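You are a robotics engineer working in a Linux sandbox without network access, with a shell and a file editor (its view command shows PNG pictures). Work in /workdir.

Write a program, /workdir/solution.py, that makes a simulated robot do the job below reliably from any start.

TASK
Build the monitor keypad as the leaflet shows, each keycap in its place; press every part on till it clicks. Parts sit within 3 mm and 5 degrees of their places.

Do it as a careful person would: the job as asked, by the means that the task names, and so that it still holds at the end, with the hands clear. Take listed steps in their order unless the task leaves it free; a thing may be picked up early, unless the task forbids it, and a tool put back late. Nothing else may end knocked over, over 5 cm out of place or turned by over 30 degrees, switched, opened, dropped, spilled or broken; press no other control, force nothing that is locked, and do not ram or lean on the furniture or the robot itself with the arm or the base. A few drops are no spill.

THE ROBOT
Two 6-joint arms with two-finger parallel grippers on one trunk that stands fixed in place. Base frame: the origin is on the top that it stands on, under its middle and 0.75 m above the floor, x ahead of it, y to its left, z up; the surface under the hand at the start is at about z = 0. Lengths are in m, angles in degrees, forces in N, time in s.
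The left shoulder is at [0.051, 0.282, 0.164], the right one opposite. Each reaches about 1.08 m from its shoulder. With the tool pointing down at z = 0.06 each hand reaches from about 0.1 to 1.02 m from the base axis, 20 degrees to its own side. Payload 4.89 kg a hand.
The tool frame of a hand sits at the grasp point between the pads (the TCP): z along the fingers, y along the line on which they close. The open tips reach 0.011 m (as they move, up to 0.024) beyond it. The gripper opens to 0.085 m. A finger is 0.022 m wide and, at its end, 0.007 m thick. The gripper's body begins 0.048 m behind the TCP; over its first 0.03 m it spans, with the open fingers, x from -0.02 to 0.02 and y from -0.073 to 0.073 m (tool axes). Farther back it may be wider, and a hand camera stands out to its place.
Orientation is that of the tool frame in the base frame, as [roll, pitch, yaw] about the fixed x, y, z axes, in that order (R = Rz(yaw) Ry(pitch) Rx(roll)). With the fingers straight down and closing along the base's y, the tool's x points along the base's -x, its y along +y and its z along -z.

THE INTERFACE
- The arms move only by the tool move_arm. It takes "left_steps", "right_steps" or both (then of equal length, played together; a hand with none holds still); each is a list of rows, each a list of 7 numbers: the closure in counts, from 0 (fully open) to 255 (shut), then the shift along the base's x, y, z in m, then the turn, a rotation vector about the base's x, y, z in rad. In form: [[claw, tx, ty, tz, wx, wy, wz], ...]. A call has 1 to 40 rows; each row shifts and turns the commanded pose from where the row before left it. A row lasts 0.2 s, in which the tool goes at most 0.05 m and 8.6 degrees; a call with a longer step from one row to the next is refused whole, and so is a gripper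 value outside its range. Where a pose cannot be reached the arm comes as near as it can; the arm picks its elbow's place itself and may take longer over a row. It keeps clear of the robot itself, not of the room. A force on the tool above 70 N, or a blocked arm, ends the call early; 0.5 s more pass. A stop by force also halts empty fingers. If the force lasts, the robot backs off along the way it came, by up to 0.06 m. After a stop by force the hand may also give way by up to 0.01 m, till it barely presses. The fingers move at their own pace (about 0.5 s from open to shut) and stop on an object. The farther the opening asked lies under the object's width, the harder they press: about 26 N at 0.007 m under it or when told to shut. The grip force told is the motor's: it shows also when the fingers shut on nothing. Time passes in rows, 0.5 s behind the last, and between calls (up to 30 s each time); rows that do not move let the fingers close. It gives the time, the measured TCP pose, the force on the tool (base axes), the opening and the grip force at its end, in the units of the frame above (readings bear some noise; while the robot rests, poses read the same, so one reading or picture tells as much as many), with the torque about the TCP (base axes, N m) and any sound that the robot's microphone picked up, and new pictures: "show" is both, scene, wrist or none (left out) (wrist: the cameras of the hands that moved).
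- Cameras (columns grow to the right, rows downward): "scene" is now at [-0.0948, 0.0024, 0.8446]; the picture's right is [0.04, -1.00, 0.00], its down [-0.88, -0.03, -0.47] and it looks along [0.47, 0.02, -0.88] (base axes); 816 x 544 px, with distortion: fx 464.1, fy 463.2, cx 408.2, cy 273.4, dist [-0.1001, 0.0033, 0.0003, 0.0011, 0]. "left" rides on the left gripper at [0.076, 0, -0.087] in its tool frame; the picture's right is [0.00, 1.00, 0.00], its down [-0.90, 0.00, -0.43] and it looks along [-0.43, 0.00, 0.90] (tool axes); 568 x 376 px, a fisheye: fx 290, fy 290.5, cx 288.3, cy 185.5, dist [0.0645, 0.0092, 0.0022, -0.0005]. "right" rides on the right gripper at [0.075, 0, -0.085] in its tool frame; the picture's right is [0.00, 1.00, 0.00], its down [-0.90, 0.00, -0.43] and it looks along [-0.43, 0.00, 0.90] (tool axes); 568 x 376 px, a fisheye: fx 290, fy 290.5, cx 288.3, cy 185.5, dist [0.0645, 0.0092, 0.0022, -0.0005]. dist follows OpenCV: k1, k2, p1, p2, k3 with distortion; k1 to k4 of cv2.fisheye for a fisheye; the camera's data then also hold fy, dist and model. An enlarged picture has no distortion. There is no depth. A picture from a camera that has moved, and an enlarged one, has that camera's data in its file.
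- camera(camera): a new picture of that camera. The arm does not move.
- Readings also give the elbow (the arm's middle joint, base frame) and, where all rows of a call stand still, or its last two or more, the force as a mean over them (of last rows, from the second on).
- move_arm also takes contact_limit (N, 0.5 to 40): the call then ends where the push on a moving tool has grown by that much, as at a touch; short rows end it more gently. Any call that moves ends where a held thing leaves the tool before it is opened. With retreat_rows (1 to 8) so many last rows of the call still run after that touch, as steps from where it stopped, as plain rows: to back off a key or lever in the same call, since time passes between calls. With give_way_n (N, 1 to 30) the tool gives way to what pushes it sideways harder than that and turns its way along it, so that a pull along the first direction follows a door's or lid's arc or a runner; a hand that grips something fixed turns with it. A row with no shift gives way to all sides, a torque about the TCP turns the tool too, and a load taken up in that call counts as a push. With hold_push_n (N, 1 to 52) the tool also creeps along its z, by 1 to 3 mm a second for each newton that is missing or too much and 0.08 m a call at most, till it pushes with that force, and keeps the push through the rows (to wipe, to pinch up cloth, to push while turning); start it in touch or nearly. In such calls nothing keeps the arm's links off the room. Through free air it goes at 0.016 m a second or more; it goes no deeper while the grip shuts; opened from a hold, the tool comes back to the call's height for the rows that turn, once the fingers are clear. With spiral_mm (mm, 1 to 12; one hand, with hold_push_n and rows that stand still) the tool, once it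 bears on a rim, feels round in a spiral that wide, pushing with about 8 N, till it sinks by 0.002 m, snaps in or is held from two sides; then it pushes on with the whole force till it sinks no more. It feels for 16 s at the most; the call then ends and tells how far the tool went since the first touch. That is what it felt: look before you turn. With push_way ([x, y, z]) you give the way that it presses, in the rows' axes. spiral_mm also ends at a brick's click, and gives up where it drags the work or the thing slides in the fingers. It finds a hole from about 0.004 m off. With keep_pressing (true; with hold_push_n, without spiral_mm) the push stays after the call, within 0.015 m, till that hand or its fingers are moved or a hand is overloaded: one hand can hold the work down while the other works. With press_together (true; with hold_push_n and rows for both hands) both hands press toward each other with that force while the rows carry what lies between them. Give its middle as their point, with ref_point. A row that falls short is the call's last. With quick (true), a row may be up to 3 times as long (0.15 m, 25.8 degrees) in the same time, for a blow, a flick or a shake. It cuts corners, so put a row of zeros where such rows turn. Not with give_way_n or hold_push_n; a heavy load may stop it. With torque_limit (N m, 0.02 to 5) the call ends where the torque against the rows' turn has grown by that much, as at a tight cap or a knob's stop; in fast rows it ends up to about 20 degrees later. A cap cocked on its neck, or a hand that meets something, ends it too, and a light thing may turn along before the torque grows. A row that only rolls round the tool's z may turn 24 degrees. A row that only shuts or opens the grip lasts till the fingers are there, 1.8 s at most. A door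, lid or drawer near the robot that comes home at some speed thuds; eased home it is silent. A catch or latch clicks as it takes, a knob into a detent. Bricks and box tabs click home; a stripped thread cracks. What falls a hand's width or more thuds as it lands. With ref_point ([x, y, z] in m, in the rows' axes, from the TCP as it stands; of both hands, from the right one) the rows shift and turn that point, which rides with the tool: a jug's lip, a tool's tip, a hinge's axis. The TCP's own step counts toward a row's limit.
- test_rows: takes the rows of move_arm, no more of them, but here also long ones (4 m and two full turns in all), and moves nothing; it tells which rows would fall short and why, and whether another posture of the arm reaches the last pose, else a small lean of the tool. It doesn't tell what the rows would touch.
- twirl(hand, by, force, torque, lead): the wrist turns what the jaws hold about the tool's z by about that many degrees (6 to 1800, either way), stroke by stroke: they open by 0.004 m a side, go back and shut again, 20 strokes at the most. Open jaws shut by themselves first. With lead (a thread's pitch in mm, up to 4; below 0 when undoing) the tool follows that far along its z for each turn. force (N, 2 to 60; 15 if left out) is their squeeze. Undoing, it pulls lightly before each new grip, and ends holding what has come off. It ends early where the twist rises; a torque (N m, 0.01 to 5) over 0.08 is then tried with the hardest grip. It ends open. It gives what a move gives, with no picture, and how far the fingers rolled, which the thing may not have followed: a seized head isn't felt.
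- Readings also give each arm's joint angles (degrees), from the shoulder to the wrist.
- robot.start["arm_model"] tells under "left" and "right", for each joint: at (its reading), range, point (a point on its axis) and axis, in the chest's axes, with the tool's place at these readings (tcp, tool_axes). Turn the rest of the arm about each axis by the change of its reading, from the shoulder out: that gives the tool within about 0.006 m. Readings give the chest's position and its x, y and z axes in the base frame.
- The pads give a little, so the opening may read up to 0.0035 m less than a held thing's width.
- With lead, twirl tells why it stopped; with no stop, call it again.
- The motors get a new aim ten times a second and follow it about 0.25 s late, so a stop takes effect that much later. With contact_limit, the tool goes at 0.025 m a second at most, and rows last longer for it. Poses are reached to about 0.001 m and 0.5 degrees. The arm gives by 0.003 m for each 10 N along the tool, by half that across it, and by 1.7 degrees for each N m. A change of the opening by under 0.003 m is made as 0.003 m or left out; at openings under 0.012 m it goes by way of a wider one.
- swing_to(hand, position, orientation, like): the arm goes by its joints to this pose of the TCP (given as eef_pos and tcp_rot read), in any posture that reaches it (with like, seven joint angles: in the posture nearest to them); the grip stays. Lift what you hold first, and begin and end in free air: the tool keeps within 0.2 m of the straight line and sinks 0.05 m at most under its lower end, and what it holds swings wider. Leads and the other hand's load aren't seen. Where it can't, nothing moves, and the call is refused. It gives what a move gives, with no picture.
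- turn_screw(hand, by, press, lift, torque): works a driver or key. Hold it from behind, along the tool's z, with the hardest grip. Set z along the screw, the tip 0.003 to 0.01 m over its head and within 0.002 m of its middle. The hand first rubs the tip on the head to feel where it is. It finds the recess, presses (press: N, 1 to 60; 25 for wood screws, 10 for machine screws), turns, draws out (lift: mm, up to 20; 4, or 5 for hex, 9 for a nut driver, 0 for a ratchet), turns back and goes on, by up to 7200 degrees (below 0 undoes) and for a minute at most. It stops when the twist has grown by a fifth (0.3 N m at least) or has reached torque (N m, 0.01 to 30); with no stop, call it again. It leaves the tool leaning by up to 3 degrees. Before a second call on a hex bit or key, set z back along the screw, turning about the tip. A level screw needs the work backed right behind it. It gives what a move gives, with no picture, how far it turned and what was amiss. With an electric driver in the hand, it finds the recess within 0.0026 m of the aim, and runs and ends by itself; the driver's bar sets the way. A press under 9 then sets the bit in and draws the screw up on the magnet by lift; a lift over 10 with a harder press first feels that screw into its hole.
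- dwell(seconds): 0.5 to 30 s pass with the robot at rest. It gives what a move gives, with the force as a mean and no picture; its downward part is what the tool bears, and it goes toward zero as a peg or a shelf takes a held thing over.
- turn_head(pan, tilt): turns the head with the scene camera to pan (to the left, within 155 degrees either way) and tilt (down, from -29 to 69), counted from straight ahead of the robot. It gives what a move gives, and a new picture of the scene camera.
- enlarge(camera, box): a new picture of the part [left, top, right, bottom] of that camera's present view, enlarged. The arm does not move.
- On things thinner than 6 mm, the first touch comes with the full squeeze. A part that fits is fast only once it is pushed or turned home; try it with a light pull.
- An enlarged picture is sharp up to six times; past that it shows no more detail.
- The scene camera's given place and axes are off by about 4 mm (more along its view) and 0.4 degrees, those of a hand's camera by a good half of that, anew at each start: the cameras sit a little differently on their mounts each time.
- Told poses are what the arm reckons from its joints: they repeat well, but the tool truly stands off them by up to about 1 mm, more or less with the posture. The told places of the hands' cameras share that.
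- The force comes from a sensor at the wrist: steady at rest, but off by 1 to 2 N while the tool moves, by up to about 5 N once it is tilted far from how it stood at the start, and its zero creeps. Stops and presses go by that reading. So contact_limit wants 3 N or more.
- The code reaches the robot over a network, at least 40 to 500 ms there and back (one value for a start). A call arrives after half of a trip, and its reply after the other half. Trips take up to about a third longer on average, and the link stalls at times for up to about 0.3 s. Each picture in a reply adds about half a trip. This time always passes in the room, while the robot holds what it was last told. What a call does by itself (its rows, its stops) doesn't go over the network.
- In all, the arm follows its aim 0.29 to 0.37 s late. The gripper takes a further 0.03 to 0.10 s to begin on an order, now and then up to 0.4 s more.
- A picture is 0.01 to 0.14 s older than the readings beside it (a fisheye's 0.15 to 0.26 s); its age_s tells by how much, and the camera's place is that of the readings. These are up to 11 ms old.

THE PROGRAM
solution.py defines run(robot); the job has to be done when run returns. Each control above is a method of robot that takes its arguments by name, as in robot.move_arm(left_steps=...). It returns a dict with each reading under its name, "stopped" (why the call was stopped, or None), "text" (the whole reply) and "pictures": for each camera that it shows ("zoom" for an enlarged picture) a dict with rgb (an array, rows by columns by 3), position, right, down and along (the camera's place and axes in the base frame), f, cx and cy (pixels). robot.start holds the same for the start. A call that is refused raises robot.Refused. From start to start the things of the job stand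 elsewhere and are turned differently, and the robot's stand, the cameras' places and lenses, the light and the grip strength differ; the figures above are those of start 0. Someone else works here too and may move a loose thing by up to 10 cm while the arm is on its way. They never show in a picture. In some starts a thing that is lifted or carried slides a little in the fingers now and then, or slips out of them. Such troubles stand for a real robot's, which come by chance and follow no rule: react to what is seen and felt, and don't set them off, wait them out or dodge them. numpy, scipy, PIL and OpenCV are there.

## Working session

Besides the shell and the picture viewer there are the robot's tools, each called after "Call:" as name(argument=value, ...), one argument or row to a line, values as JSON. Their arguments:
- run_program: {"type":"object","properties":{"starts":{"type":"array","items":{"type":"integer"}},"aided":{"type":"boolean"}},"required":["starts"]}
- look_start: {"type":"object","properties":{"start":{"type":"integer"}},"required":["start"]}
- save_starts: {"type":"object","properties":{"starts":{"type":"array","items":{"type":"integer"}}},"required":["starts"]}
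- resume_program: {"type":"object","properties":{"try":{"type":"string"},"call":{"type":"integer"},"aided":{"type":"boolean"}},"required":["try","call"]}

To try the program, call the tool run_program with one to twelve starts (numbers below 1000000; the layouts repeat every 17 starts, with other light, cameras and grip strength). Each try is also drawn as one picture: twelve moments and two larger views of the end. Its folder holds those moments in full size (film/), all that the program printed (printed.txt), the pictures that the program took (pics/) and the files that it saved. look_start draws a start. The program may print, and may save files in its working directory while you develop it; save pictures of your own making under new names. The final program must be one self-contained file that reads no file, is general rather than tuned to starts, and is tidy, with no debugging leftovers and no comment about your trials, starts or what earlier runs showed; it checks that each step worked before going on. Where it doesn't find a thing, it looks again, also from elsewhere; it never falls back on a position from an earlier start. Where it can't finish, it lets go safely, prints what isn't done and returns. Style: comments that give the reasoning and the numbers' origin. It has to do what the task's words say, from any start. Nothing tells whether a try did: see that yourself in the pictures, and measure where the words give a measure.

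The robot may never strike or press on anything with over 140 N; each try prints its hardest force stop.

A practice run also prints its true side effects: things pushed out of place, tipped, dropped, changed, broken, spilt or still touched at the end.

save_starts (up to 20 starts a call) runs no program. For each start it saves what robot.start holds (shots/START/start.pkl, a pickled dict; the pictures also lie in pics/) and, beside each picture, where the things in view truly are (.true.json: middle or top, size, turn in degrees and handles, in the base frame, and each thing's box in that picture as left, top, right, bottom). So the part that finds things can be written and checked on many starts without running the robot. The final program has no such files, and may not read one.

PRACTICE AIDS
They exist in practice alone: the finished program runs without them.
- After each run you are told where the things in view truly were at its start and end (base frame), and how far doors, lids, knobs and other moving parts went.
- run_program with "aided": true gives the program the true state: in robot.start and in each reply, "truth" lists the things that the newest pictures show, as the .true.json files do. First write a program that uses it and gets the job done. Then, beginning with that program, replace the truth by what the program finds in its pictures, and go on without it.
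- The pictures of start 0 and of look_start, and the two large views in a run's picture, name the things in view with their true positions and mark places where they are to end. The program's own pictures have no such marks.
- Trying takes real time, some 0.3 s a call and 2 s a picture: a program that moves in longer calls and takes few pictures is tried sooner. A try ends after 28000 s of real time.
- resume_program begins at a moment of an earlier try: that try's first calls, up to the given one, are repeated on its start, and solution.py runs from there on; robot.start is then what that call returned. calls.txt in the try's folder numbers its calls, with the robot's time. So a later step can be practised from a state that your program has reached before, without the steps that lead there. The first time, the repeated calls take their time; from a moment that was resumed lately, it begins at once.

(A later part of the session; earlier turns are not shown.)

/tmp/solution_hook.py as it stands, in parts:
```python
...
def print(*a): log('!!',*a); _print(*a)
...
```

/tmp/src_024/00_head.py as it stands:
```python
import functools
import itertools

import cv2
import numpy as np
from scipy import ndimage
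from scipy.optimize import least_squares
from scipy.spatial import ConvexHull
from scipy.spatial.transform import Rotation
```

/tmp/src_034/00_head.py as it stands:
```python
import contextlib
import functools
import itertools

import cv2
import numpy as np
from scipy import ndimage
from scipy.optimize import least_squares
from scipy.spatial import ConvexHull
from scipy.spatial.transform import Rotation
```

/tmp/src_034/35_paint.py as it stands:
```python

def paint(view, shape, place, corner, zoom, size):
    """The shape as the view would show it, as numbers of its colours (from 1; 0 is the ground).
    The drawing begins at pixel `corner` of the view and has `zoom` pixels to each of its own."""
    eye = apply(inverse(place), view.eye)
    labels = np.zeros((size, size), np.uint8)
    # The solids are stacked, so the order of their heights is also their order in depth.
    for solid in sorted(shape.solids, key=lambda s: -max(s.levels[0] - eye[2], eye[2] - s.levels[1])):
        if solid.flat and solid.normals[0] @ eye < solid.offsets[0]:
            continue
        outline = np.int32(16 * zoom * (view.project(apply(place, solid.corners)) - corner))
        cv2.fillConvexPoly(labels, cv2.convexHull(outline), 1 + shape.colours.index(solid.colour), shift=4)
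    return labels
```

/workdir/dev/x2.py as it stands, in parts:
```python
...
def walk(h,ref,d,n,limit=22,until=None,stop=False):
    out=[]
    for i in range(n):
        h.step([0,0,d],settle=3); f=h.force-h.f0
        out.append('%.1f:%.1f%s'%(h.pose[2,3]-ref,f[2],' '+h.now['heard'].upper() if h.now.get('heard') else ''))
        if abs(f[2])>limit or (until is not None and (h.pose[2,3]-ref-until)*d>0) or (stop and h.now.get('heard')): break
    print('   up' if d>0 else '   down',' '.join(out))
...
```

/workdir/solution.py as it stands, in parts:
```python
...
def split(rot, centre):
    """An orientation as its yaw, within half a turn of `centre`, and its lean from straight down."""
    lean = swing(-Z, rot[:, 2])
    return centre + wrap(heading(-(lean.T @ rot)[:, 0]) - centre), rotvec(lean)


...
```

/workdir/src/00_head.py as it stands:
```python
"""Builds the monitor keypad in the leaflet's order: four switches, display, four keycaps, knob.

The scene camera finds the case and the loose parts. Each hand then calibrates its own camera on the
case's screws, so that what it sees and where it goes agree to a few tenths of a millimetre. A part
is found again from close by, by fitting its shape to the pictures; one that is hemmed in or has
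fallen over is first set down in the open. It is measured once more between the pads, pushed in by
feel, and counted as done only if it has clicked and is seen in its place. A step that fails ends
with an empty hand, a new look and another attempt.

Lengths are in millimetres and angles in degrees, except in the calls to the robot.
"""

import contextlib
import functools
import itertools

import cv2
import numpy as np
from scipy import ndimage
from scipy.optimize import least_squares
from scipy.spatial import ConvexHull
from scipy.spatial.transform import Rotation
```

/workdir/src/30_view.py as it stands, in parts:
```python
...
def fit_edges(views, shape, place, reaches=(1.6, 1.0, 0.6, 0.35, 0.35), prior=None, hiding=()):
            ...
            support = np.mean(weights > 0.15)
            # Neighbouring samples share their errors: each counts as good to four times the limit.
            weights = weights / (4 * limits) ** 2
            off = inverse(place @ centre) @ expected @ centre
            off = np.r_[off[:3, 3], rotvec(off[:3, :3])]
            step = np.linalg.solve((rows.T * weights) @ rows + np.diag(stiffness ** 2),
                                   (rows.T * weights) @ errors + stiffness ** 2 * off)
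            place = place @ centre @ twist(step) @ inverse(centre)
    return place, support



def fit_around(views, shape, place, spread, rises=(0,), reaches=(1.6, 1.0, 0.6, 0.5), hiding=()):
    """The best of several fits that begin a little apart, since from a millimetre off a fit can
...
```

```bash
cd /workdir && python3 - <<'EOF'
import re
def sub(p, a, b):
    s = open(p).read(); assert s.count(a) == 1, (p, a, s.count(a)); open(p, 'w').write(s.replace(a, b))
sub('src/30_view.py', "    return place, support\n\n\n\ndef", "    return place, support\n\n\ndef")
s = open('src/35_paint.py').read().lstrip('\n'); open('src/35_paint.py', 'w').write('\n\n' + s)
s = open('src/36_find.py').read().lstrip('\n')
open('src/36_find.py', 'w').write('\n\n# ---------------------------------------------------------------- recognising a part\n\n' + s)
s = open('src/37_survey.py').read().lstrip('\n')
open('src/37_survey.py', 'w').write('\n\n# ---------------------------------------------------------------- surveying the work top\n\n\n' + s)
s = open('src/25_kit.py').read().lstrip('\n'); open('src/25_kit.py', 'w').write('\n\n' + s)
EOF
cat src/*.py > solution.py && python3 - <<'EOF'
import ast, re
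s = open('/workdir/solution.py').read(); ast.parse(s)
L = s.split('\n')
for i, l in enumerate(L):
    if re.match(r'(def |class |@|# -----)', l) and not L[i-1].startswith('@') and (L[i-1] or L[i-2] or not L[i-3]): print('blank lines', i+1, l[:60])
    if len(l) > 116 or l != l.rstrip(): print('line', i+1)
names = [n.name for n in ast.walk(ast.parse(s)) if isinstance(n, (ast.FunctionDef, ast.ClassDef))]
names += re.findall(r'^([A-Z_]+)\b', s, re.M)
print('unused:', [n for n in set(names) if len(re.findall(r'\b'+n+r'\b', s)) < 2 and not n.startswith('__')], len(L))
EOF
md5sum solution.py; cp solution.py final_candidate.py
```

```text
blank lines 190 # ----------------------------------------------------------
blank lines 272 # ----------------------------------------------------------
blank lines 406 # ----------------------------------------------------------
unused: [] 1543
9d7e5fa6d02f737acfb73a69f8bad1bf  solution.py
```

```bash
cd /workdir && python3 - <<'EOF'
import glob, re
for p in sorted(glob.glob('src/*.py')):
    s = open(p).read()
    s = s.rstrip('\n') + '\n'
    if not p.endswith('00_head.py'): s = '\n\n' + s.lstrip('\n')
    open(p, 'w').write(s)
EOF
cat src/*.py > solution.py && python3 - <<'EOF'
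import ast, re
s = open('/workdir/solution.py').read(); ast.parse(s)
assert ast.dump(ast.parse(s)) == ast.dump(ast.parse(open('/workdir/final_candidate.py').read()))
L = s.split('\n')
for i, l in enumerate(L):
    if re.match(r'(def |class |@|# -----)', l) and not L[i-1].startswith('@') and (L[i-1] or L[i-2] or not L[i-3]): print('blank lines', i+1, l[:60])
print(len(L))
EOF
cp solution.py final_candidate.py; md5sum solution.py
```

```text
1542
707b2f6ac35b212f45870d3092b18626  solution.py
```

Call:
run_program(
  starts=[204,205,206,207,208,209,210,211,212,213,214,215],
  aided=false,
)

```text
start 204: the program ran to its end; ended at 837 s after 506 calls; force stops 0; side effects: none; picture: runs/045_start204/film.png
truly, at the start (base frame, m): black key switch middle [0.472, 0.247, 0.015], turned 97.0 degrees; black key switch middle [0.477, 0.101, 0.015], turned -78.0 degrees; black key switch middle [0.229, 0.026, 0.015], turned -125.0 degrees; black key switch middle [0.291, 0.17, 0.015], turned 18.0 degrees; yellow keycap middle [0.253, -0.217, 0.012], turned -117.0 degrees; blue keycap middle [0.425, -0.115, 0.012], turned 30.0 degrees; green keycap middle [0.428, -0.25, 0.012], turned -95.0 degrees; red keycap middle [0.301, -0.136, 0.012], turned -76.0 degrees; blue display module middle [0.24, 0.117, 0.015], turned -38.0 degrees; black volume knob middle [0.304, -0.295, 0.015], turned -38.0 degrees; bezel clips carton middle [0.638, 0.345, 0.021], turned -96.0 degrees; leaflet middle [0.6, 0.009, 0.133], turned -89.0 degrees; hinges carton middle [0.628, 0.465, 0.026], turned -93.0 degrees; feet carton middle [0.638, -0.435, 0.025], turned -83.0 degrees; grey keypad case middle [0.328, -0.005, 0.022], turned -90.0 degrees; yellow cloth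 middle [0.354, 0.422, 0.022], its own corners [[0.244, 0.391, 0.001], [0.368, 0.385, 0.001], [0.398, 0.502, 0.001], [0.325, 0.368, 0.022]], 18% lying open
truly, at the end (base frame, m): black key switch middle [0.328, -0.021, 0.026], turned -180.0 degrees; black key switch middle [0.328, -0.002, 0.026], turned -180.0 degrees; black key switch middle [0.328, -0.04, 0.026], turned 0.0 degrees; black key switch middle [0.328, 0.017, 0.027], turned -90.0 degrees; yellow keycap middle [0.328, 0.017, 0.036], turned 180.0 degrees; blue keycap middle [0.328, -0.002, 0.036], turned -90.0 degrees; green keycap middle [0.328, -0.021, 0.035], turned 0.0 degrees; red keycap middle [0.328, -0.04, 0.036], turned 0.0 degrees; blue display module middle [0.328, 0.051, 0.027], turned -90.0 degrees; black volume knob middle [0.328, -0.068, 0.035], turned 54.0 degrees; yellow cloth middle [0.354, 0.422, 0.022], its own corners [[0.244, 0.391, 0.001], [0.368, 0.385, 0.001], [0.398, 0.502, 0.001], [0.325, 0.368, 0.022]], 18% lying open; bezel clips carton middle [0.638, 0.345, 0.021], turned -96.0 degrees; feet carton middle [0.638, -0.435, 0.025], turned -83.0 degrees; hinges carton middle [0.628, 0.465, 0.026], turned -93.0 degrees; ribbons carton middle [0.618, -0.555, 0.025], turned -88.0 degrees
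The keypad is built.

start 205: the program ran to its end; ended at 1001 s after 656 calls; force stops 0; side effects: none; picture: runs/045_start205/film.png
truly, at the start (base frame, m): black key switch middle [0.414, 0.246, 0.015], turned 111.0 degrees; black key switch middle [0.379, -0.062, 0.015], turned 45.0 degrees; black key switch middle [0.249, -0.1, 0.015], turned 103.0 degrees; black key switch middle [0.446, -0.065, 0.015], turned -100.0 degrees; yellow keycap middle [0.248, -0.268, 0.012], turned -16.0 degrees; blue keycap middle [0.283, 0.061, 0.012], turned 158.0 degrees; green keycap middle [0.413, -0.314, 0.012], turned 135.0 degrees; red keycap middle [0.337, -0.205, 0.012], turned 149.0 degrees; blue display module middle [0.249, 0.012, 0.015], turned 54.0 degrees; black volume knob middle [0.287, -0.297, 0.015], turned -71.0 degrees; leaflet middle [0.596, -0.055, 0.133], turned -90.0 degrees; feet carton middle [0.638, -0.485, 0.025], turned -83.0 degrees; ribbons carton middle [0.618, -0.605, 0.025], turned -88.0 degrees; bezel clips carton middle [0.638, 0.295, 0.021], turned -96.0 degrees; grey keypad case middle [0.328, -0.055, 0.022], turned -90.0 degrees; green kit board middle [0.328, -0.055, 0.008], turned -90.0 degrees
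truly, at the end (base frame, m): black key switch middle [0.329, -0.072, 0.026], turned 180.0 degrees; black key switch middle [0.329, -0.091, 0.026], turned 180.0 degrees; black key switch middle [0.329, -0.052, 0.026], turned 90.0 degrees; black key switch middle [0.329, -0.033, 0.027], turned 180.0 degrees; yellow keycap middle [0.329, -0.033, 0.036], turned 180.0 degrees; blue keycap middle [0.329, -0.052, 0.036], turned 0.0 degrees; green keycap middle [0.329, -0.071, 0.036], turned -90.0 degrees; red keycap middle [0.329, -0.09, 0.036], turned 180.0 degrees; blue display module middle [0.329, 0.001, 0.027], turned -91.0 degrees; black volume knob middle [0.329, -0.118, 0.035], turned 38.0 degrees; yellow cloth middle [0.354, 0.372, 0.022], its own corners [[0.244, 0.341, 0.001], [0.368, 0.335, 0.001], [0.398, 0.453, 0.001], [0.325, 0.318, 0.022]], 18% lying open; hinges carton middle [0.628, 0.415, 0.026], turned -93.0 degrees; bezel clips carton middle [0.638, 0.295, 0.021], turned -96.0 degrees; feet carton middle [0.638, -0.485, 0.025], turned -83.0 degrees; leaflet middle [0.596, -0.055, 0.133], turned -90.0 degrees; ribbons carton middle [0.618, -0.605, 0.025], turned -88.0 degrees
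switch at key 3: it has moved
knob: stopped on the way: stopped in row 9 (right hand): the held thing left the tool; the commanded pose is now the measured one
The keypad is built.

start 206: the program ran to its end; ended at 818 s after 536 calls; force stops 0; side effects: none; picture: runs/045_start206/film.png
truly, at the start (base frame, m): black key switch middle [0.53, 0.251, 0.015], turned -11.0 degrees; black key switch middle [0.45, 0.052, 0.015], turned -171.0 degrees; black key switch middle [0.229, 0.175, 0.015], turned 8.0 degrees; black key switch middle [0.469, 0.111, 0.015], turned 2.0 degrees; yellow keycap middle [0.292, -0.229, 0.012], turned -17.0 degrees; blue keycap middle [0.458, 0.013, 0.012], turned 19.0 degrees; green keycap middle [0.512, -0.263, 0.012], turned -42.0 degrees; red keycap middle [0.425, -0.096, 0.012], turned -48.0 degrees; blue display module middle [0.234, -0.13, 0.015], turned -133.0 degrees; black volume knob middle [0.332, -0.308, 0.015], turned 137.0 degrees; leaflet middle [0.646, -0.005, 0.133], turned -90.0 degrees; feet carton middle [0.688, -0.435, 0.025], turned -83.0 degrees; grey keypad case middle [0.378, -0.005, 0.022], turned -90.0 degrees; bezel clips carton middle [0.688, 0.345, 0.021], turned -96.0 degrees; green kit board middle [0.378, -0.005, 0.008], turned -90.0 degrees; ribbons carton middle [0.668, -0.555, 0.025], turned -88.0 degrees
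truly, at the end (base frame, m): black key switch middle [0.379, -0.04, 0.026], turned 90.0 degrees; black key switch middle [0.379, -0.001, 0.026], turned 90.0 degrees; black key switch middle [0.379, -0.021, 0.026], turned 90.0 degrees; black key switch middle [0.379, 0.018, 0.026], turned -90.0 degrees; yellow keycap middle [0.379, 0.018, 0.036], turned -90.0 degrees; blue keycap middle [0.379, -0.001, 0.036], turned -90.0 degrees; green keycap middle [0.379, -0.02, 0.036], turned 89.0 degrees; red keycap middle [0.379, -0.039, 0.036], turned 90.0 degrees; blue display module middle [0.379, 0.052, 0.027], turned 90.0 degrees; black volume knob middle [0.379, -0.067, 0.035], turned -117.0 degrees; yellow cloth middle [0.404, 0.422, 0.022], its own corners [[0.294, 0.391, 0.001], [0.417, 0.385, 0.001], [0.448, 0.503, 0.001], [0.375, 0.368, 0.022]], 18% lying open; bezel clips carton middle [0.688, 0.345, 0.021], turned -96.0 degrees; hinges carton middle [0.678, 0.465, 0.026], turned -93.0 degrees; feet carton middle [0.688, -0.435, 0.025], turned -83.0 degrees; ribbons carton middle [0.668, -0.555, 0.025], turned -88.0 degrees
green keycap at key 3: it has moved
The keypad is built.

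start 207: the program ran to its end; ended at 882 s after 524 calls; force stops 0; side effects: none; picture: runs/045_start207/film.png
truly, at the start (base frame, m): black key switch middle [0.374, 0.305, 0.015], turned 160.0 degrees; black key switch middle [0.515, 0.185, 0.015], turned 1.0 degrees; black key switch middle [0.294, -0.089, 0.015], turned 164.0 degrees; black key switch middle [0.521, -0.055, 0.015], turned -13.0 degrees; yellow keycap middle [0.377, -0.263, 0.012], turned 95.0 degrees; blue keycap middle [0.464, 0.051, 0.012], turned -160.0 degrees; green keycap middle [0.435, -0.308, 0.012], turned -138.0 degrees; red keycap middle [0.477, -0.198, 0.012], turned 89.0 degrees; blue display module middle [0.278, 0.031, 0.015], turned 81.0 degrees; black volume knob middle [0.331, -0.258, 0.015], turned 164.0 degrees; leaflet middle [0.646, -0.005, 0.133], turned -90.0 degrees; grey keypad case middle [0.378, -0.005, 0.022], turned -90.0 degrees; green kit board middle [0.378, -0.005, 0.008], turned -90.0 degrees; feet carton middle [0.688, -0.435, 0.025], turned -83.0 degrees; bezel clips carton middle [0.688, 0.345, 0.021], turned -96.0 degrees; ribbons carton middle [0.668, -0.555, 0.025], turned -88.0 degrees
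truly, at the end (base frame, m): black key switch middle [0.379, -0.04, 0.026], turned -90.0 degrees; black key switch middle [0.379, -0.021, 0.026], turned 90.0 degrees; black key switch middle [0.379, 0.017, 0.027], turned 90.0 degrees; black key switch middle [0.379, -0.002, 0.026], turned -90.0 degrees; yellow keycap middle [0.379, 0.017, 0.036], turned 0.0 degrees; blue keycap middle [0.379, -0.002, 0.035], turned 90.0 degrees; green keycap middle [0.379, -0.021, 0.035], turned 0.0 degrees; red keycap middle [0.379, -0.04, 0.035], turned 180.0 degrees; blue display module middle [0.379, 0.051, 0.027], turned 90.0 degrees; black volume knob middle [0.379, -0.068, 0.035], turned -123.0 degrees; yellow cloth middle [0.404, 0.422, 0.022], its own corners [[0.294, 0.391, 0.001], [0.417, 0.385, 0.001], [0.448, 0.503, 0.001], [0.375, 0.368, 0.022]], 18% lying open; bezel clips carton middle [0.688, 0.345, 0.021], turned -96.0 degrees; hinges carton middle [0.678, 0.465, 0.026], turned -93.0 degrees; feet carton middle [0.688, -0.435, 0.025], turned -83.0 degrees; ribbons carton middle [0.668, -0.555, 0.025], turned -88.0 degrees
blue keycap at key 2: it has moved
The keypad is built.

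start 208: the program ran to its end; ended at 949 s after 572 calls; force stops 0; side effects: none; picture: runs/045_start208/film.png
truly, at the start (base frame, m): black key switch middle [0.428, 0.334, 0.007], turned -117.0 degrees; black key switch middle [0.512, -0.047, 0.015], turned 46.0 degrees; black key switch middle [0.307, 0.022, 0.015], turned 118.0 degrees; black key switch middle [0.517, 0.132, 0.015], turned -75.0 degrees; yellow keycap middle [0.314, -0.206, 0.012], turned 107.0 degrees; blue keycap middle [0.471, 0.022, 0.012], turned -101.0 degrees; green keycap middle [0.404, -0.274, 0.012], turned -43.0 degrees; red keycap middle [0.434, -0.128, 0.012], turned 92.0 degrees; blue display module middle [0.309, 0.074, 0.015], turned 86.0 degrees; black volume knob middle [0.332, -0.273, 0.015], turned 10.0 degrees; leaflet middle [0.646, -0.005, 0.133], turned -90.0 degrees; feet carton middle [0.688, -0.435, 0.025], turned -83.0 degrees; bezel clips carton middle [0.688, 0.345, 0.021], turned -96.0 degrees; ribbons carton middle [0.668, -0.555, 0.025], turned -88.0 degrees; grey keypad case middle [0.378, -0.005, 0.022], turned -90.0 degrees; hinges carton middle [0.678, 0.465, 0.026], turned -93.0 degrees
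truly, at the end (base frame, m): black key switch middle [0.379, -0.04, 0.027], turned -90.0 degrees; black key switch middle [0.379, -0.02, 0.026], turned -180.0 degrees; black key switch middle [0.379, -0.001, 0.027], turned 90.0 degrees; black key switch middle [0.379, 0.018, 0.027], turned 180.0 degrees; yellow keycap middle [0.379, 0.018, 0.036], turned 0.0 degrees; blue keycap middle [0.379, -0.001, 0.036], turned 90.0 degrees; green keycap middle [0.379, -0.02, 0.036], turned 90.0 degrees; red keycap middle [0.379, -0.04, 0.036], turned 180.0 degrees; blue display module middle [0.379, 0.052, 0.027], turned 90.0 degrees; black volume knob middle [0.379, -0.067, 0.035], turned 89.0 degrees; yellow cloth middle [0.404, 0.422, 0.022], its own corners [[0.294, 0.391, 0.001], [0.417, 0.385, 0.001], [0.448, 0.503, 0.001], [0.375, 0.368, 0.022]], 18% lying open; bezel clips carton middle [0.688, 0.345, 0.021], turned -96.0 degrees; feet carton middle [0.688, -0.435, 0.025], turned -83.0 degrees; hinges carton middle [0.678, 0.465, 0.026], turned -93.0 degrees; ribbons carton middle [0.668, -0.555, 0.025], turned -88.0 degrees
switch at key 4: stopped on the way: stopped in row 18 (left hand): the held thing left the tool; the commanded pose is now the measured one
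The keypad is built.

start 209: the program ran to its end; ended at 786 s after 526 calls; force stops 0; side effects: none; picture: runs/045_start209/film.png
truly, at the start (base frame, m): black key switch middle [0.332, 0.36, 0.015], turned 130.0 degrees; black key switch middle [0.408, 0.039, 0.015], turned 177.0 degrees; black key switch middle [0.28, -0.013, 0.015], turned -26.0 degrees; black key switch middle [0.381, 0.109, 0.015], turned -2.0 degrees; yellow keycap middle [0.278, -0.271, 0.012], turned -173.0 degrees; blue keycap middle [0.314, -0.072, 0.012], turned -173.0 degrees; green keycap middle [0.344, -0.196, 0.012], turned 37.0 degrees; red keycap middle [0.422, -0.106, 0.012], turned -174.0 degrees; blue display module middle [0.206, 0.005, 0.015], turned 29.0 degrees; black volume knob middle [0.291, -0.222, 0.015], turned -59.0 degrees; leaflet middle [0.596, 0.045, 0.133], turned -90.0 degrees; feet carton middle [0.638, -0.385, 0.025], turned -83.0 degrees; bezel clips carton middle [0.638, 0.395, 0.021], turned -96.0 degrees; grey keypad case middle [0.328, 0.045, 0.022], turned -90.0 degrees; green kit board middle [0.328, 0.045, 0.008], turned -90.0 degrees; ribbons carton middle [0.618, -0.505, 0.025], turned -88.0 degrees
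truly, at the end (base frame, m): black key switch middle [0.329, 0.048, 0.026], turned 0.0 degrees; black key switch middle [0.329, 0.067, 0.026], turned 90.0 degrees; black key switch middle [0.329, 0.01, 0.027], turned 90.0 degrees; black key switch middle [0.329, 0.029, 0.026], turned 90.0 degrees; yellow keycap middle [0.329, 0.067, 0.035], turned 180.0 degrees; blue keycap middle [0.329, 0.048, 0.036], turned 0.0 degrees; green keycap middle [0.329, 0.029, 0.035], turned 90.0 degrees; red keycap middle [0.329, 0.01, 0.036], turned -90.0 degrees; blue display module middle [0.329, 0.101, 0.027], turned -91.0 degrees; black volume knob middle [0.329, -0.018, 0.035], turned 6.0 degrees; yellow cloth middle [0.354, 0.472, 0.022], its own corners [[0.244, 0.441, 0.001], [0.368, 0.435, 0.001], [0.398, 0.552, 0.001], [0.325, 0.418, 0.022]], 18% lying open; feet carton middle [0.638, -0.385, 0.025], turned -83.0 degrees; bezel clips carton middle [0.638, 0.395, 0.021], turned -96.0 degrees; ribbons carton middle [0.618, -0.505, 0.025], turned -88.0 degrees; hinges carton middle [0.628, 0.515, 0.026], turned -93.0 degrees; leaflet middle [0.596, 0.045, 0.133], turned -90.0 degrees
The keypad is built.

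start 210: the program ran to its end; ended at 1166 s after 688 calls; force stops 0; side effects: none; picture: runs/045_start210/film.png
truly, at the start (base frame, m): black key switch middle [0.355, 0.377, 0.008], turned -147.0 degrees; black key switch middle [0.434, 0.216, 0.015], turned -56.0 degrees; black key switch middle [0.194, 0.214, 0.015], turned -54.0 degrees; black key switch middle [0.402, 0.044, 0.015], turned -97.0 degrees; yellow keycap middle [0.276, -0.156, 0.012], turned 55.0 degrees; blue keycap middle [0.43, 0.132, 0.012], turned -151.0 degrees; green keycap middle [0.333, -0.272, 0.012], turned -82.0 degrees; red keycap middle [0.368, -0.172, 0.012], turned 156.0 degrees; blue display module middle [0.222, 0.086, 0.015], turned -97.0 degrees; black volume knob middle [0.287, -0.217, 0.015], turned -31.0 degrees; leaflet middle [0.596, 0.045, 0.133], turned -90.0 degrees; hinges carton middle [0.628, 0.515, 0.026], turned -93.0 degrees; bezel clips carton middle [0.638, 0.395, 0.021], turned -96.0 degrees; yellow cloth middle [0.354, 0.472, 0.022], its own corners [[0.244, 0.441, 0.001], [0.368, 0.435, 0.001], [0.398, 0.552, 0.001], [0.325, 0.418, 0.022]], 18% lying open; feet carton middle [0.638, -0.385, 0.025], turned -83.0 degrees; grey keypad case middle [0.328, 0.045, 0.022], turned -90.0 degrees
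truly, at the end (base frame, m): black key switch middle [0.329, 0.049, 0.026], turned -180.0 degrees; black key switch middle [0.329, 0.029, 0.027], turned 0.0 degrees; black key switch middle [0.329, 0.01, 0.027], turned 180.0 degrees; yellow keycap middle [0.329, 0.068, 0.036], turned -92.0 degrees; blue keycap middle [0.33, 0.048, 0.035], turned 180.0 degrees; green keycap middle [0.329, 0.03, 0.036], turned 0.0 degrees; red keycap middle [0.329, 0.01, 0.036], turned -90.0 degrees; blue display module middle [0.329, 0.102, 0.027], turned 90.0 degrees; black volume knob middle [0.329, -0.017, 0.035], turned 57.0 degrees; yellow cloth middle [0.354, 0.472, 0.022], its own corners [[0.244, 0.441, 0.001], [0.368, 0.435, 0.001], [0.398, 0.552, 0.001], [0.325, 0.418, 0.022]], 18% lying open; feet carton middle [0.638, -0.385, 0.025], turned -83.0 degrees; bezel clips carton middle [0.638, 0.395, 0.021], turned -96.0 degrees; ribbons carton middle [0.618, -0.505, 0.025], turned -88.0 degrees; hinges carton middle [0.628, 0.515, 0.026], turned -93.0 degrees; leaflet middle [0.596, 0.045, 0.133], turned -90.0 degrees
switch at key 4: it has moved
The keypad is built.

start 211: the program ran to its end; ended at 778 s after 503 calls; force stops 0; side effects: none; picture: runs/045_start211/film.png
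truly, at the start (base frame, m): black key switch middle [0.474, 0.258, 0.015], turned -155.0 degrees; black key switch middle [0.498, -0.019, 0.015], turned 57.0 degrees; black key switch middle [0.32, 0.145, 0.015], turned 134.0 degrees; black key switch middle [0.526, -0.057, 0.015], turned 81.0 degrees; yellow keycap middle [0.371, -0.312, 0.012], turned 92.0 degrees; blue keycap middle [0.458, -0.157, 0.012], turned -149.0 degrees; green keycap middle [0.485, -0.3, 0.012], turned 87.0 degrees; red keycap middle [0.43, 0.127, 0.012], turned 42.0 degrees; blue display module middle [0.261, 0.003, 0.015], turned -109.0 degrees; black volume knob middle [0.325, -0.238, 0.015], turned -103.0 degrees; leaflet middle [0.646, -0.005, 0.133], turned -90.0 degrees; feet carton middle [0.688, -0.435, 0.025], turned -83.0 degrees; grey keypad case middle [0.378, -0.005, 0.022], turned -90.0 degrees; green kit board middle [0.378, -0.005, 0.008], turned -90.0 degrees; bezel clips carton middle [0.688, 0.345, 0.021], turned -96.0 degrees; ribbons carton middle [0.668, -0.555, 0.025], turned -88.0 degrees
truly, at the end (base frame, m): black key switch middle [0.379, -0.041, 0.026], turned -90.0 degrees; black key switch middle [0.379, -0.003, 0.026], turned 0.0 degrees; black key switch middle [0.379, -0.022, 0.026], turned -90.0 degrees; black key switch middle [0.378, 0.016, 0.026], turned 0.0 degrees; yellow keycap middle [0.378, 0.016, 0.036], turned 0.0 degrees; blue keycap middle [0.379, -0.003, 0.035], turned 90.0 degrees; green keycap middle [0.379, -0.022, 0.036], turned -180.0 degrees; red keycap middle [0.379, -0.041, 0.036], turned 90.0 degrees; blue display module middle [0.378, 0.05, 0.027], turned -90.0 degrees; black volume knob middle [0.379, -0.069, 0.035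], turned -16.0 degrees; yellow cloth middle [0.404, 0.422, 0.022], its own corners [[0.294, 0.391, 0.001], [0.418, 0.385, 0.001], [0.448, 0.502, 0.001], [0.375, 0.368, 0.022]], 18% lying open; bezel clips carton middle [0.688, 0.345, 0.021], turned -96.0 degrees; feet carton middle [0.688, -0.435, 0.025], turned -83.0 degrees; hinges carton middle [0.678, 0.465, 0.026], turned -93.0 degrees; ribbons carton middle [0.668, -0.555, 0.025], turned -88.0 degrees
The keypad is built.

start 212: the program ran to its end; ended at 1020 s after 572 calls; force stops 0; side effects: none; picture: runs/045_start212/film.png
truly, at the start (base frame, m): black key switch middle [0.308, 0.261, 0.015], turned -107.0 degrees; black key switch middle [0.427, 0.116, 0.015], turned -175.0 degrees; black key switch middle [0.161, 0.152, 0.015], turned -174.0 degrees; black key switch middle [0.387, 0.189, 0.015], turned 111.0 degrees; yellow keycap middle [0.226, -0.284, 0.012], turned 86.0 degrees; blue keycap middle [0.243, -0.162, 0.012], turned 159.0 degrees; green keycap middle [0.327, -0.333, 0.009], turned -43.0 degrees; red keycap middle [0.422, -0.211, 0.012], turned -107.0 degrees; blue display module middle [0.218, 0.033, 0.015], turned -34.0 degrees; black volume knob middle [0.274, -0.304, 0.015], turned -161.0 degrees; feet carton middle [0.588, -0.435, 0.025], turned -83.0 degrees; leaflet middle [0.549, 0.009, 0.133], turned -90.0 degrees; bezel clips carton middle [0.588, 0.345, 0.021], turned -96.0 degrees; ribbons carton middle [0.568, -0.555, 0.025], turned -88.0 degrees; hinges carton middle [0.578, 0.465, 0.026], turned -93.0 degrees; grey keypad case middle [0.278, -0.005, 0.022], turned -90.0 degrees
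truly, at the end (base frame, m): black key switch middle [0.278, -0.022, 0.027], turned 90.0 degrees; black key switch middle [0.278, 0.016, 0.026], turned 90.0 degrees; black key switch middle [0.279, -0.041, 0.026], turned 0.0 degrees; black key switch middle [0.278, -0.003, 0.026], turned 0.0 degrees; yellow keycap middle [0.278, 0.017, 0.036], turned 0.0 degrees; blue keycap middle [0.278, -0.003, 0.036], turned 0.0 degrees; green keycap middle [0.279, -0.021, 0.036], turned -90.0 degrees; red keycap middle [0.279, -0.041, 0.035], turned -1.0 degrees; blue display module middle [0.278, 0.05, 0.027], turned -90.0 degrees; black volume knob middle [0.279, -0.069, 0.035], turned -73.0 degrees; bezel clips carton middle [0.588, 0.345, 0.021], turned -96.0 degrees; feet carton middle [0.588, -0.435, 0.025], turned -83.0 degrees; hinges carton middle [0.578, 0.465, 0.026], turned -93.0 degrees; yellow cloth middle [0.304, 0.422, 0.022], its own corners [[0.194, 0.391, 0.001], [0.317, 0.385, 0.001], [0.348, 0.503, 0.001], [0.275, 0.368, 0.022]], 18% lying open; ribbons carton middle [0.568, -0.555, 0.025], turned -88.0 degrees
green keycap at key 3: the fingers did not get it
The keypad is built.

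start 213: the program ran to its end; ended at 1040 s after 583 calls; force stops 0; side effects: none; picture: runs/045_start213/film.png
truly, at the start (base frame, m): black key switch middle [0.409, 0.304, 0.015], turned 161.0 degrees; black key switch middle [0.379, 0.001, 0.015], turned 2.0 degrees; black key switch middle [0.124, 0.234, 0.015], turned -126.0 degrees; black key switch middle [0.412, 0.009, 0.015], turned 119.0 degrees; yellow keycap middle [0.225, -0.201, 0.012], turned -83.0 degrees; blue keycap middle [0.413, -0.052, 0.012], turned 91.0 degrees; green keycap middle [0.317, -0.256, 0.012], turned 111.0 degrees; red keycap middle [0.293, 0.155, 0.012], turned -157.0 degrees; blue display module middle [0.157, 0.083, 0.015], turned 112.0 degrees; black volume knob middle [0.274, -0.253, 0.015], turned -96.0 degrees; leaflet middle [0.546, 0.045, 0.133], turned -90.0 degrees; bezel clips carton middle [0.588, 0.395, 0.021], turned -96.0 degrees; hinges carton middle [0.578, 0.515, 0.026], turned -93.0 degrees; feet carton middle [0.588, -0.385, 0.025], turned -83.0 degrees; yellow cloth middle [0.304, 0.472, 0.022], its own corners [[0.194, 0.441, 0.001], [0.318, 0.435, 0.001], [0.348, 0.552, 0.001], [0.275, 0.418, 0.022]], 18% lying open; grey keypad case middle [0.278, 0.045, 0.022], turned -90.0 degrees
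truly, at the end (base frame, m): black key switch middle [0.279, 0.009, 0.026], turned -90.0 degrees; black key switch middle [0.279, 0.067, 0.026], turned -90.0 degrees; black key switch middle [0.279, 0.029, 0.026], turned 0.0 degrees; black key switch middle [0.279, 0.048, 0.027], turned 0.0 degrees; yellow keycap middle [0.279, 0.067, 0.036], turned -180.0 degrees; blue keycap middle [0.279, 0.048, 0.036], turned 0.0 degrees; green keycap middle [0.279, 0.029, 0.035], turned -180.0 degrees; red keycap middle [0.279, 0.009, 0.035], turned -90.0 degrees; blue display module middle [0.279, 0.101, 0.027], turned 90.0 degrees; black volume knob middle [0.279, -0.018, 0.035], turned -7.0 degrees; feet carton middle [0.588, -0.385, 0.025], turned -83.0 degrees; bezel clips carton middle [0.588, 0.395, 0.021], turned -96.0 degrees; ribbons carton middle [0.568, -0.505, 0.025], turned -88.0 degrees; yellow cloth middle [0.304, 0.472, 0.022], its own corners [[0.194, 0.441, 0.001], [0.318, 0.435, 0.001], [0.348, 0.552, 0.001], [0.275, 0.418, 0.022]], 18% lying open; hinges carton middle [0.578, 0.515, 0.026], turned -93.0 degrees; leaflet middle [0.546, 0.045, 0.133], turned -90.0 degrees
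The keypad is built.

start 214: the program ran to its end; ended at 779 s after 529 calls; force stops 0; side effects: none; picture: runs/045_start214/film.png
truly, at the start (base frame, m): black key switch middle [0.448, 0.248, 0.015], turned -101.0 degrees; black key switch middle [0.296, 0.185, 0.015], turned -116.0 degrees; black key switch middle [0.218, 0.149, 0.015], turned 95.0 degrees; black key switch middle [0.43, 0.031, 0.015], turned -43.0 degrees; yellow keycap middle [0.29, -0.304, 0.012], turned -57.0 degrees; blue keycap middle [0.397, -0.097, 0.012], turned -178.0 degrees; green keycap middle [0.43, -0.278, 0.012], turned -33.0 degrees; red keycap middle [0.435, -0.182, 0.012], turned -65.0 degrees; blue display module middle [0.22, 0.209, 0.015], turned 47.0 degrees; black volume knob middle [0.268, -0.212, 0.015], turned -54.0 degrees; leaflet middle [0.596, -0.005, 0.133], turned -90.0 degrees; feet carton middle [0.638, -0.435, 0.025], turned -83.0 degrees; bezel clips carton middle [0.638, 0.345, 0.021], turned -96.0 degrees; ribbons carton middle [0.618, -0.555, 0.025], turned -88.0 degrees; yellow cloth middle [0.354, 0.422, 0.022], its own corners [[0.244, 0.391, 0.001], [0.368, 0.385, 0.001], [0.398, 0.502, 0.001], [0.325, 0.368, 0.022]], 18% lying open; hinges carton middle [0.628, 0.465, 0.026], turned -93.0 degrees
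truly, at the end (base frame, m): black key switch middle [0.329, -0.022, 0.027], turned 0.0 degrees; black key switch middle [0.329, -0.041, 0.026], turned 0.0 degrees; black key switch middle [0.329, 0.016, 0.026], turned 0.0 degrees; black key switch middle [0.329, -0.003, 0.026], turned -90.0 degrees; yellow keycap middle [0.329, 0.016, 0.036], turned -179.0 degrees; blue keycap middle [0.329, -0.003, 0.036], turned 90.0 degrees; green keycap middle [0.329, -0.022, 0.036], turned 89.0 degrees; red keycap middle [0.329, -0.041, 0.035], turned 0.0 degrees; blue display module middle [0.329, 0.05, 0.027], turned 90.0 degrees; black volume knob middle [0.329, -0.069, 0.035], turned 20.0 degrees; yellow cloth middle [0.354, 0.422, 0.022], its own corners [[0.244, 0.391, 0.001], [0.368, 0.385, 0.001], [0.398, 0.502, 0.001], [0.325, 0.368, 0.022]], 18% lying open; bezel clips carton middle [0.638, 0.345, 0.021], turned -96.0 degrees; feet carton middle [0.638, -0.435, 0.025], turned -83.0 degrees; hinges carton middle [0.628, 0.465, 0.026], turned -93.0 degrees; ribbons carton middle [0.618, -0.555, 0.025], turned -88.0 degrees
The keypad is built.

start 215: the program ran to its end; ended at 854 s after 582 calls; force stops 0; side effects: none; picture: runs/045_start215/film.png
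truly, at the start (base frame, m): black key switch middle [0.294, 0.275, 0.008], turned -23.0 degrees; black key switch middle [0.445, -0.025, 0.015], turned -150.0 degrees; black key switch middle [0.259, 0.08, 0.015], turned -178.0 degrees; black key switch middle [0.421, 0.011, 0.015], turned -72.0 degrees; yellow keycap middle [0.251, -0.3, 0.012], turned -135.0 degrees; blue keycap middle [0.369, 0.081, 0.012], turned -167.0 degrees; green keycap middle [0.43, -0.278, 0.012], turned 46.0 degrees; red keycap middle [0.304, 0.068, 0.012], turned 62.0 degrees; blue display module middle [0.234, -0.039, 0.015], turned -174.0 degrees; black volume knob middle [0.301, -0.333, 0.015], turned 78.0 degrees; feet carton middle [0.638, -0.485, 0.025], turned -83.0 degrees; ribbons carton middle [0.618, -0.605, 0.025], turned -88.0 degrees; leaflet middle [0.598, -0.031, 0.133], turned -89.0 degrees; bezel clips carton middle [0.638, 0.295, 0.021], turned -96.0 degrees; grey keypad case middle [0.328, -0.055, 0.022], turned -90.0 degrees; green kit board middle [0.328, -0.055, 0.008], turned -90.0 degrees
truly, at the end (base frame, m): black key switch middle [0.329, -0.091, 0.026], turned 90.0 degrees; black key switch middle [0.329, -0.072, 0.026], turned 0.0 degrees; black key switch middle [0.329, -0.034, 0.027], turned -180.0 degrees; black key switch middle [0.329, -0.053, 0.027], turned -90.0 degrees; yellow keycap middle [0.329, -0.034, 0.036], turned 180.0 degrees; blue keycap middle [0.329, -0.053, 0.036], turned 0.0 degrees; green keycap middle [0.329, -0.072, 0.035], turned 180.0 degrees; red keycap middle [0.329, -0.091, 0.036], turned 180.0 degrees; blue display module middle [0.329, 0.001, 0.027], turned 90.0 degrees; black volume knob middle [0.329, -0.119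, 0.035], turned -171.0 degrees; yellow cloth middle [0.354, 0.372, 0.022], its own corners [[0.244, 0.341, 0.001], [0.368, 0.335, 0.001], [0.398, 0.452, 0.001], [0.325, 0.318, 0.022]], 18% lying open; hinges carton middle [0.628, 0.415, 0.026], turned -93.0 degrees; bezel clips carton middle [0.638, 0.295, 0.021], turned -96.0 degrees; feet carton middle [0.638, -0.485, 0.025], turned -83.0 degrees; ribbons carton middle [0.618, -0.605, 0.025], turned -88.0 degrees
switch at key 4: stopped on the way: stopped in row 20 (left hand): the held thing left the tool; the commanded pose is now the measured one
The keypad is built.
```

View /workdir/runs/045_start210/film.png

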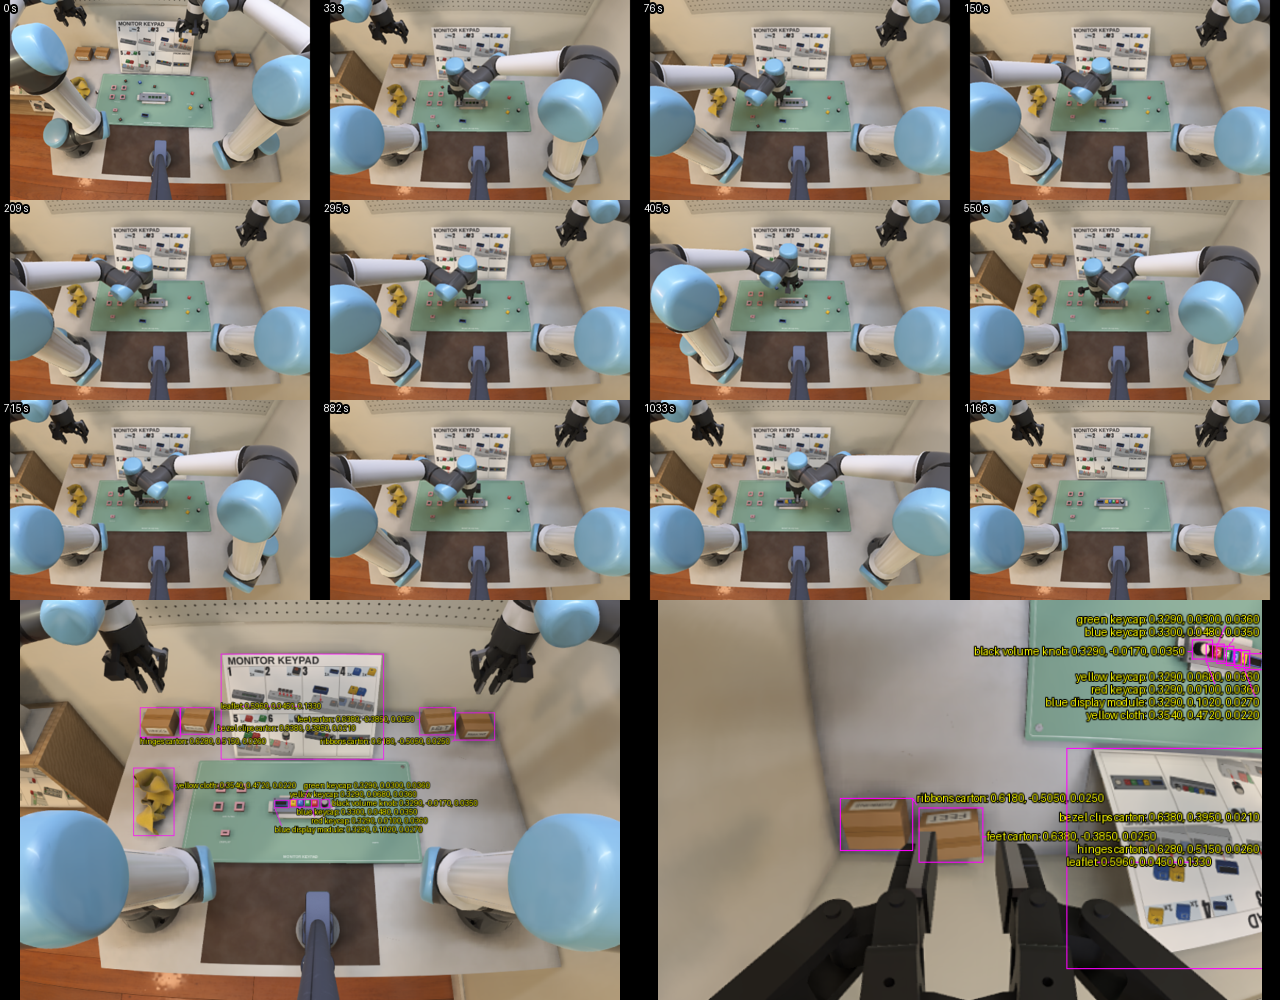

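```bash
cd /workdir && ls runs/045_start210/film runs/045_start210/pics | head -40
```

```text
runs/045_start210/film:
00_0s.png
01_33s.png
02_76s.png
03_150s.png
04_209s.png
05_295s.png
06_405s.png
07_550s.png
08_715s.png
09_882s.png
10_1033s.png
11_1166s.png

runs/045_start210/pics:
000_left.json
000_left.png
000_right.json
000_right.png
000_scene.json
000_scene.png
004_scene.json
004_scene.png
005_zoom.json
005_zoom.png
006_zoom.json
006_zoom.png
007_zoom.json
007_zoom.png
008_zoom.json
008_zoom.png
009_zoom.json
009_zoom.png
010_zoom.json
010_zoom.png
013_zoom.json
013_zoom.png
016_zoom.json
016_zoom.png
019_zoom.json
```

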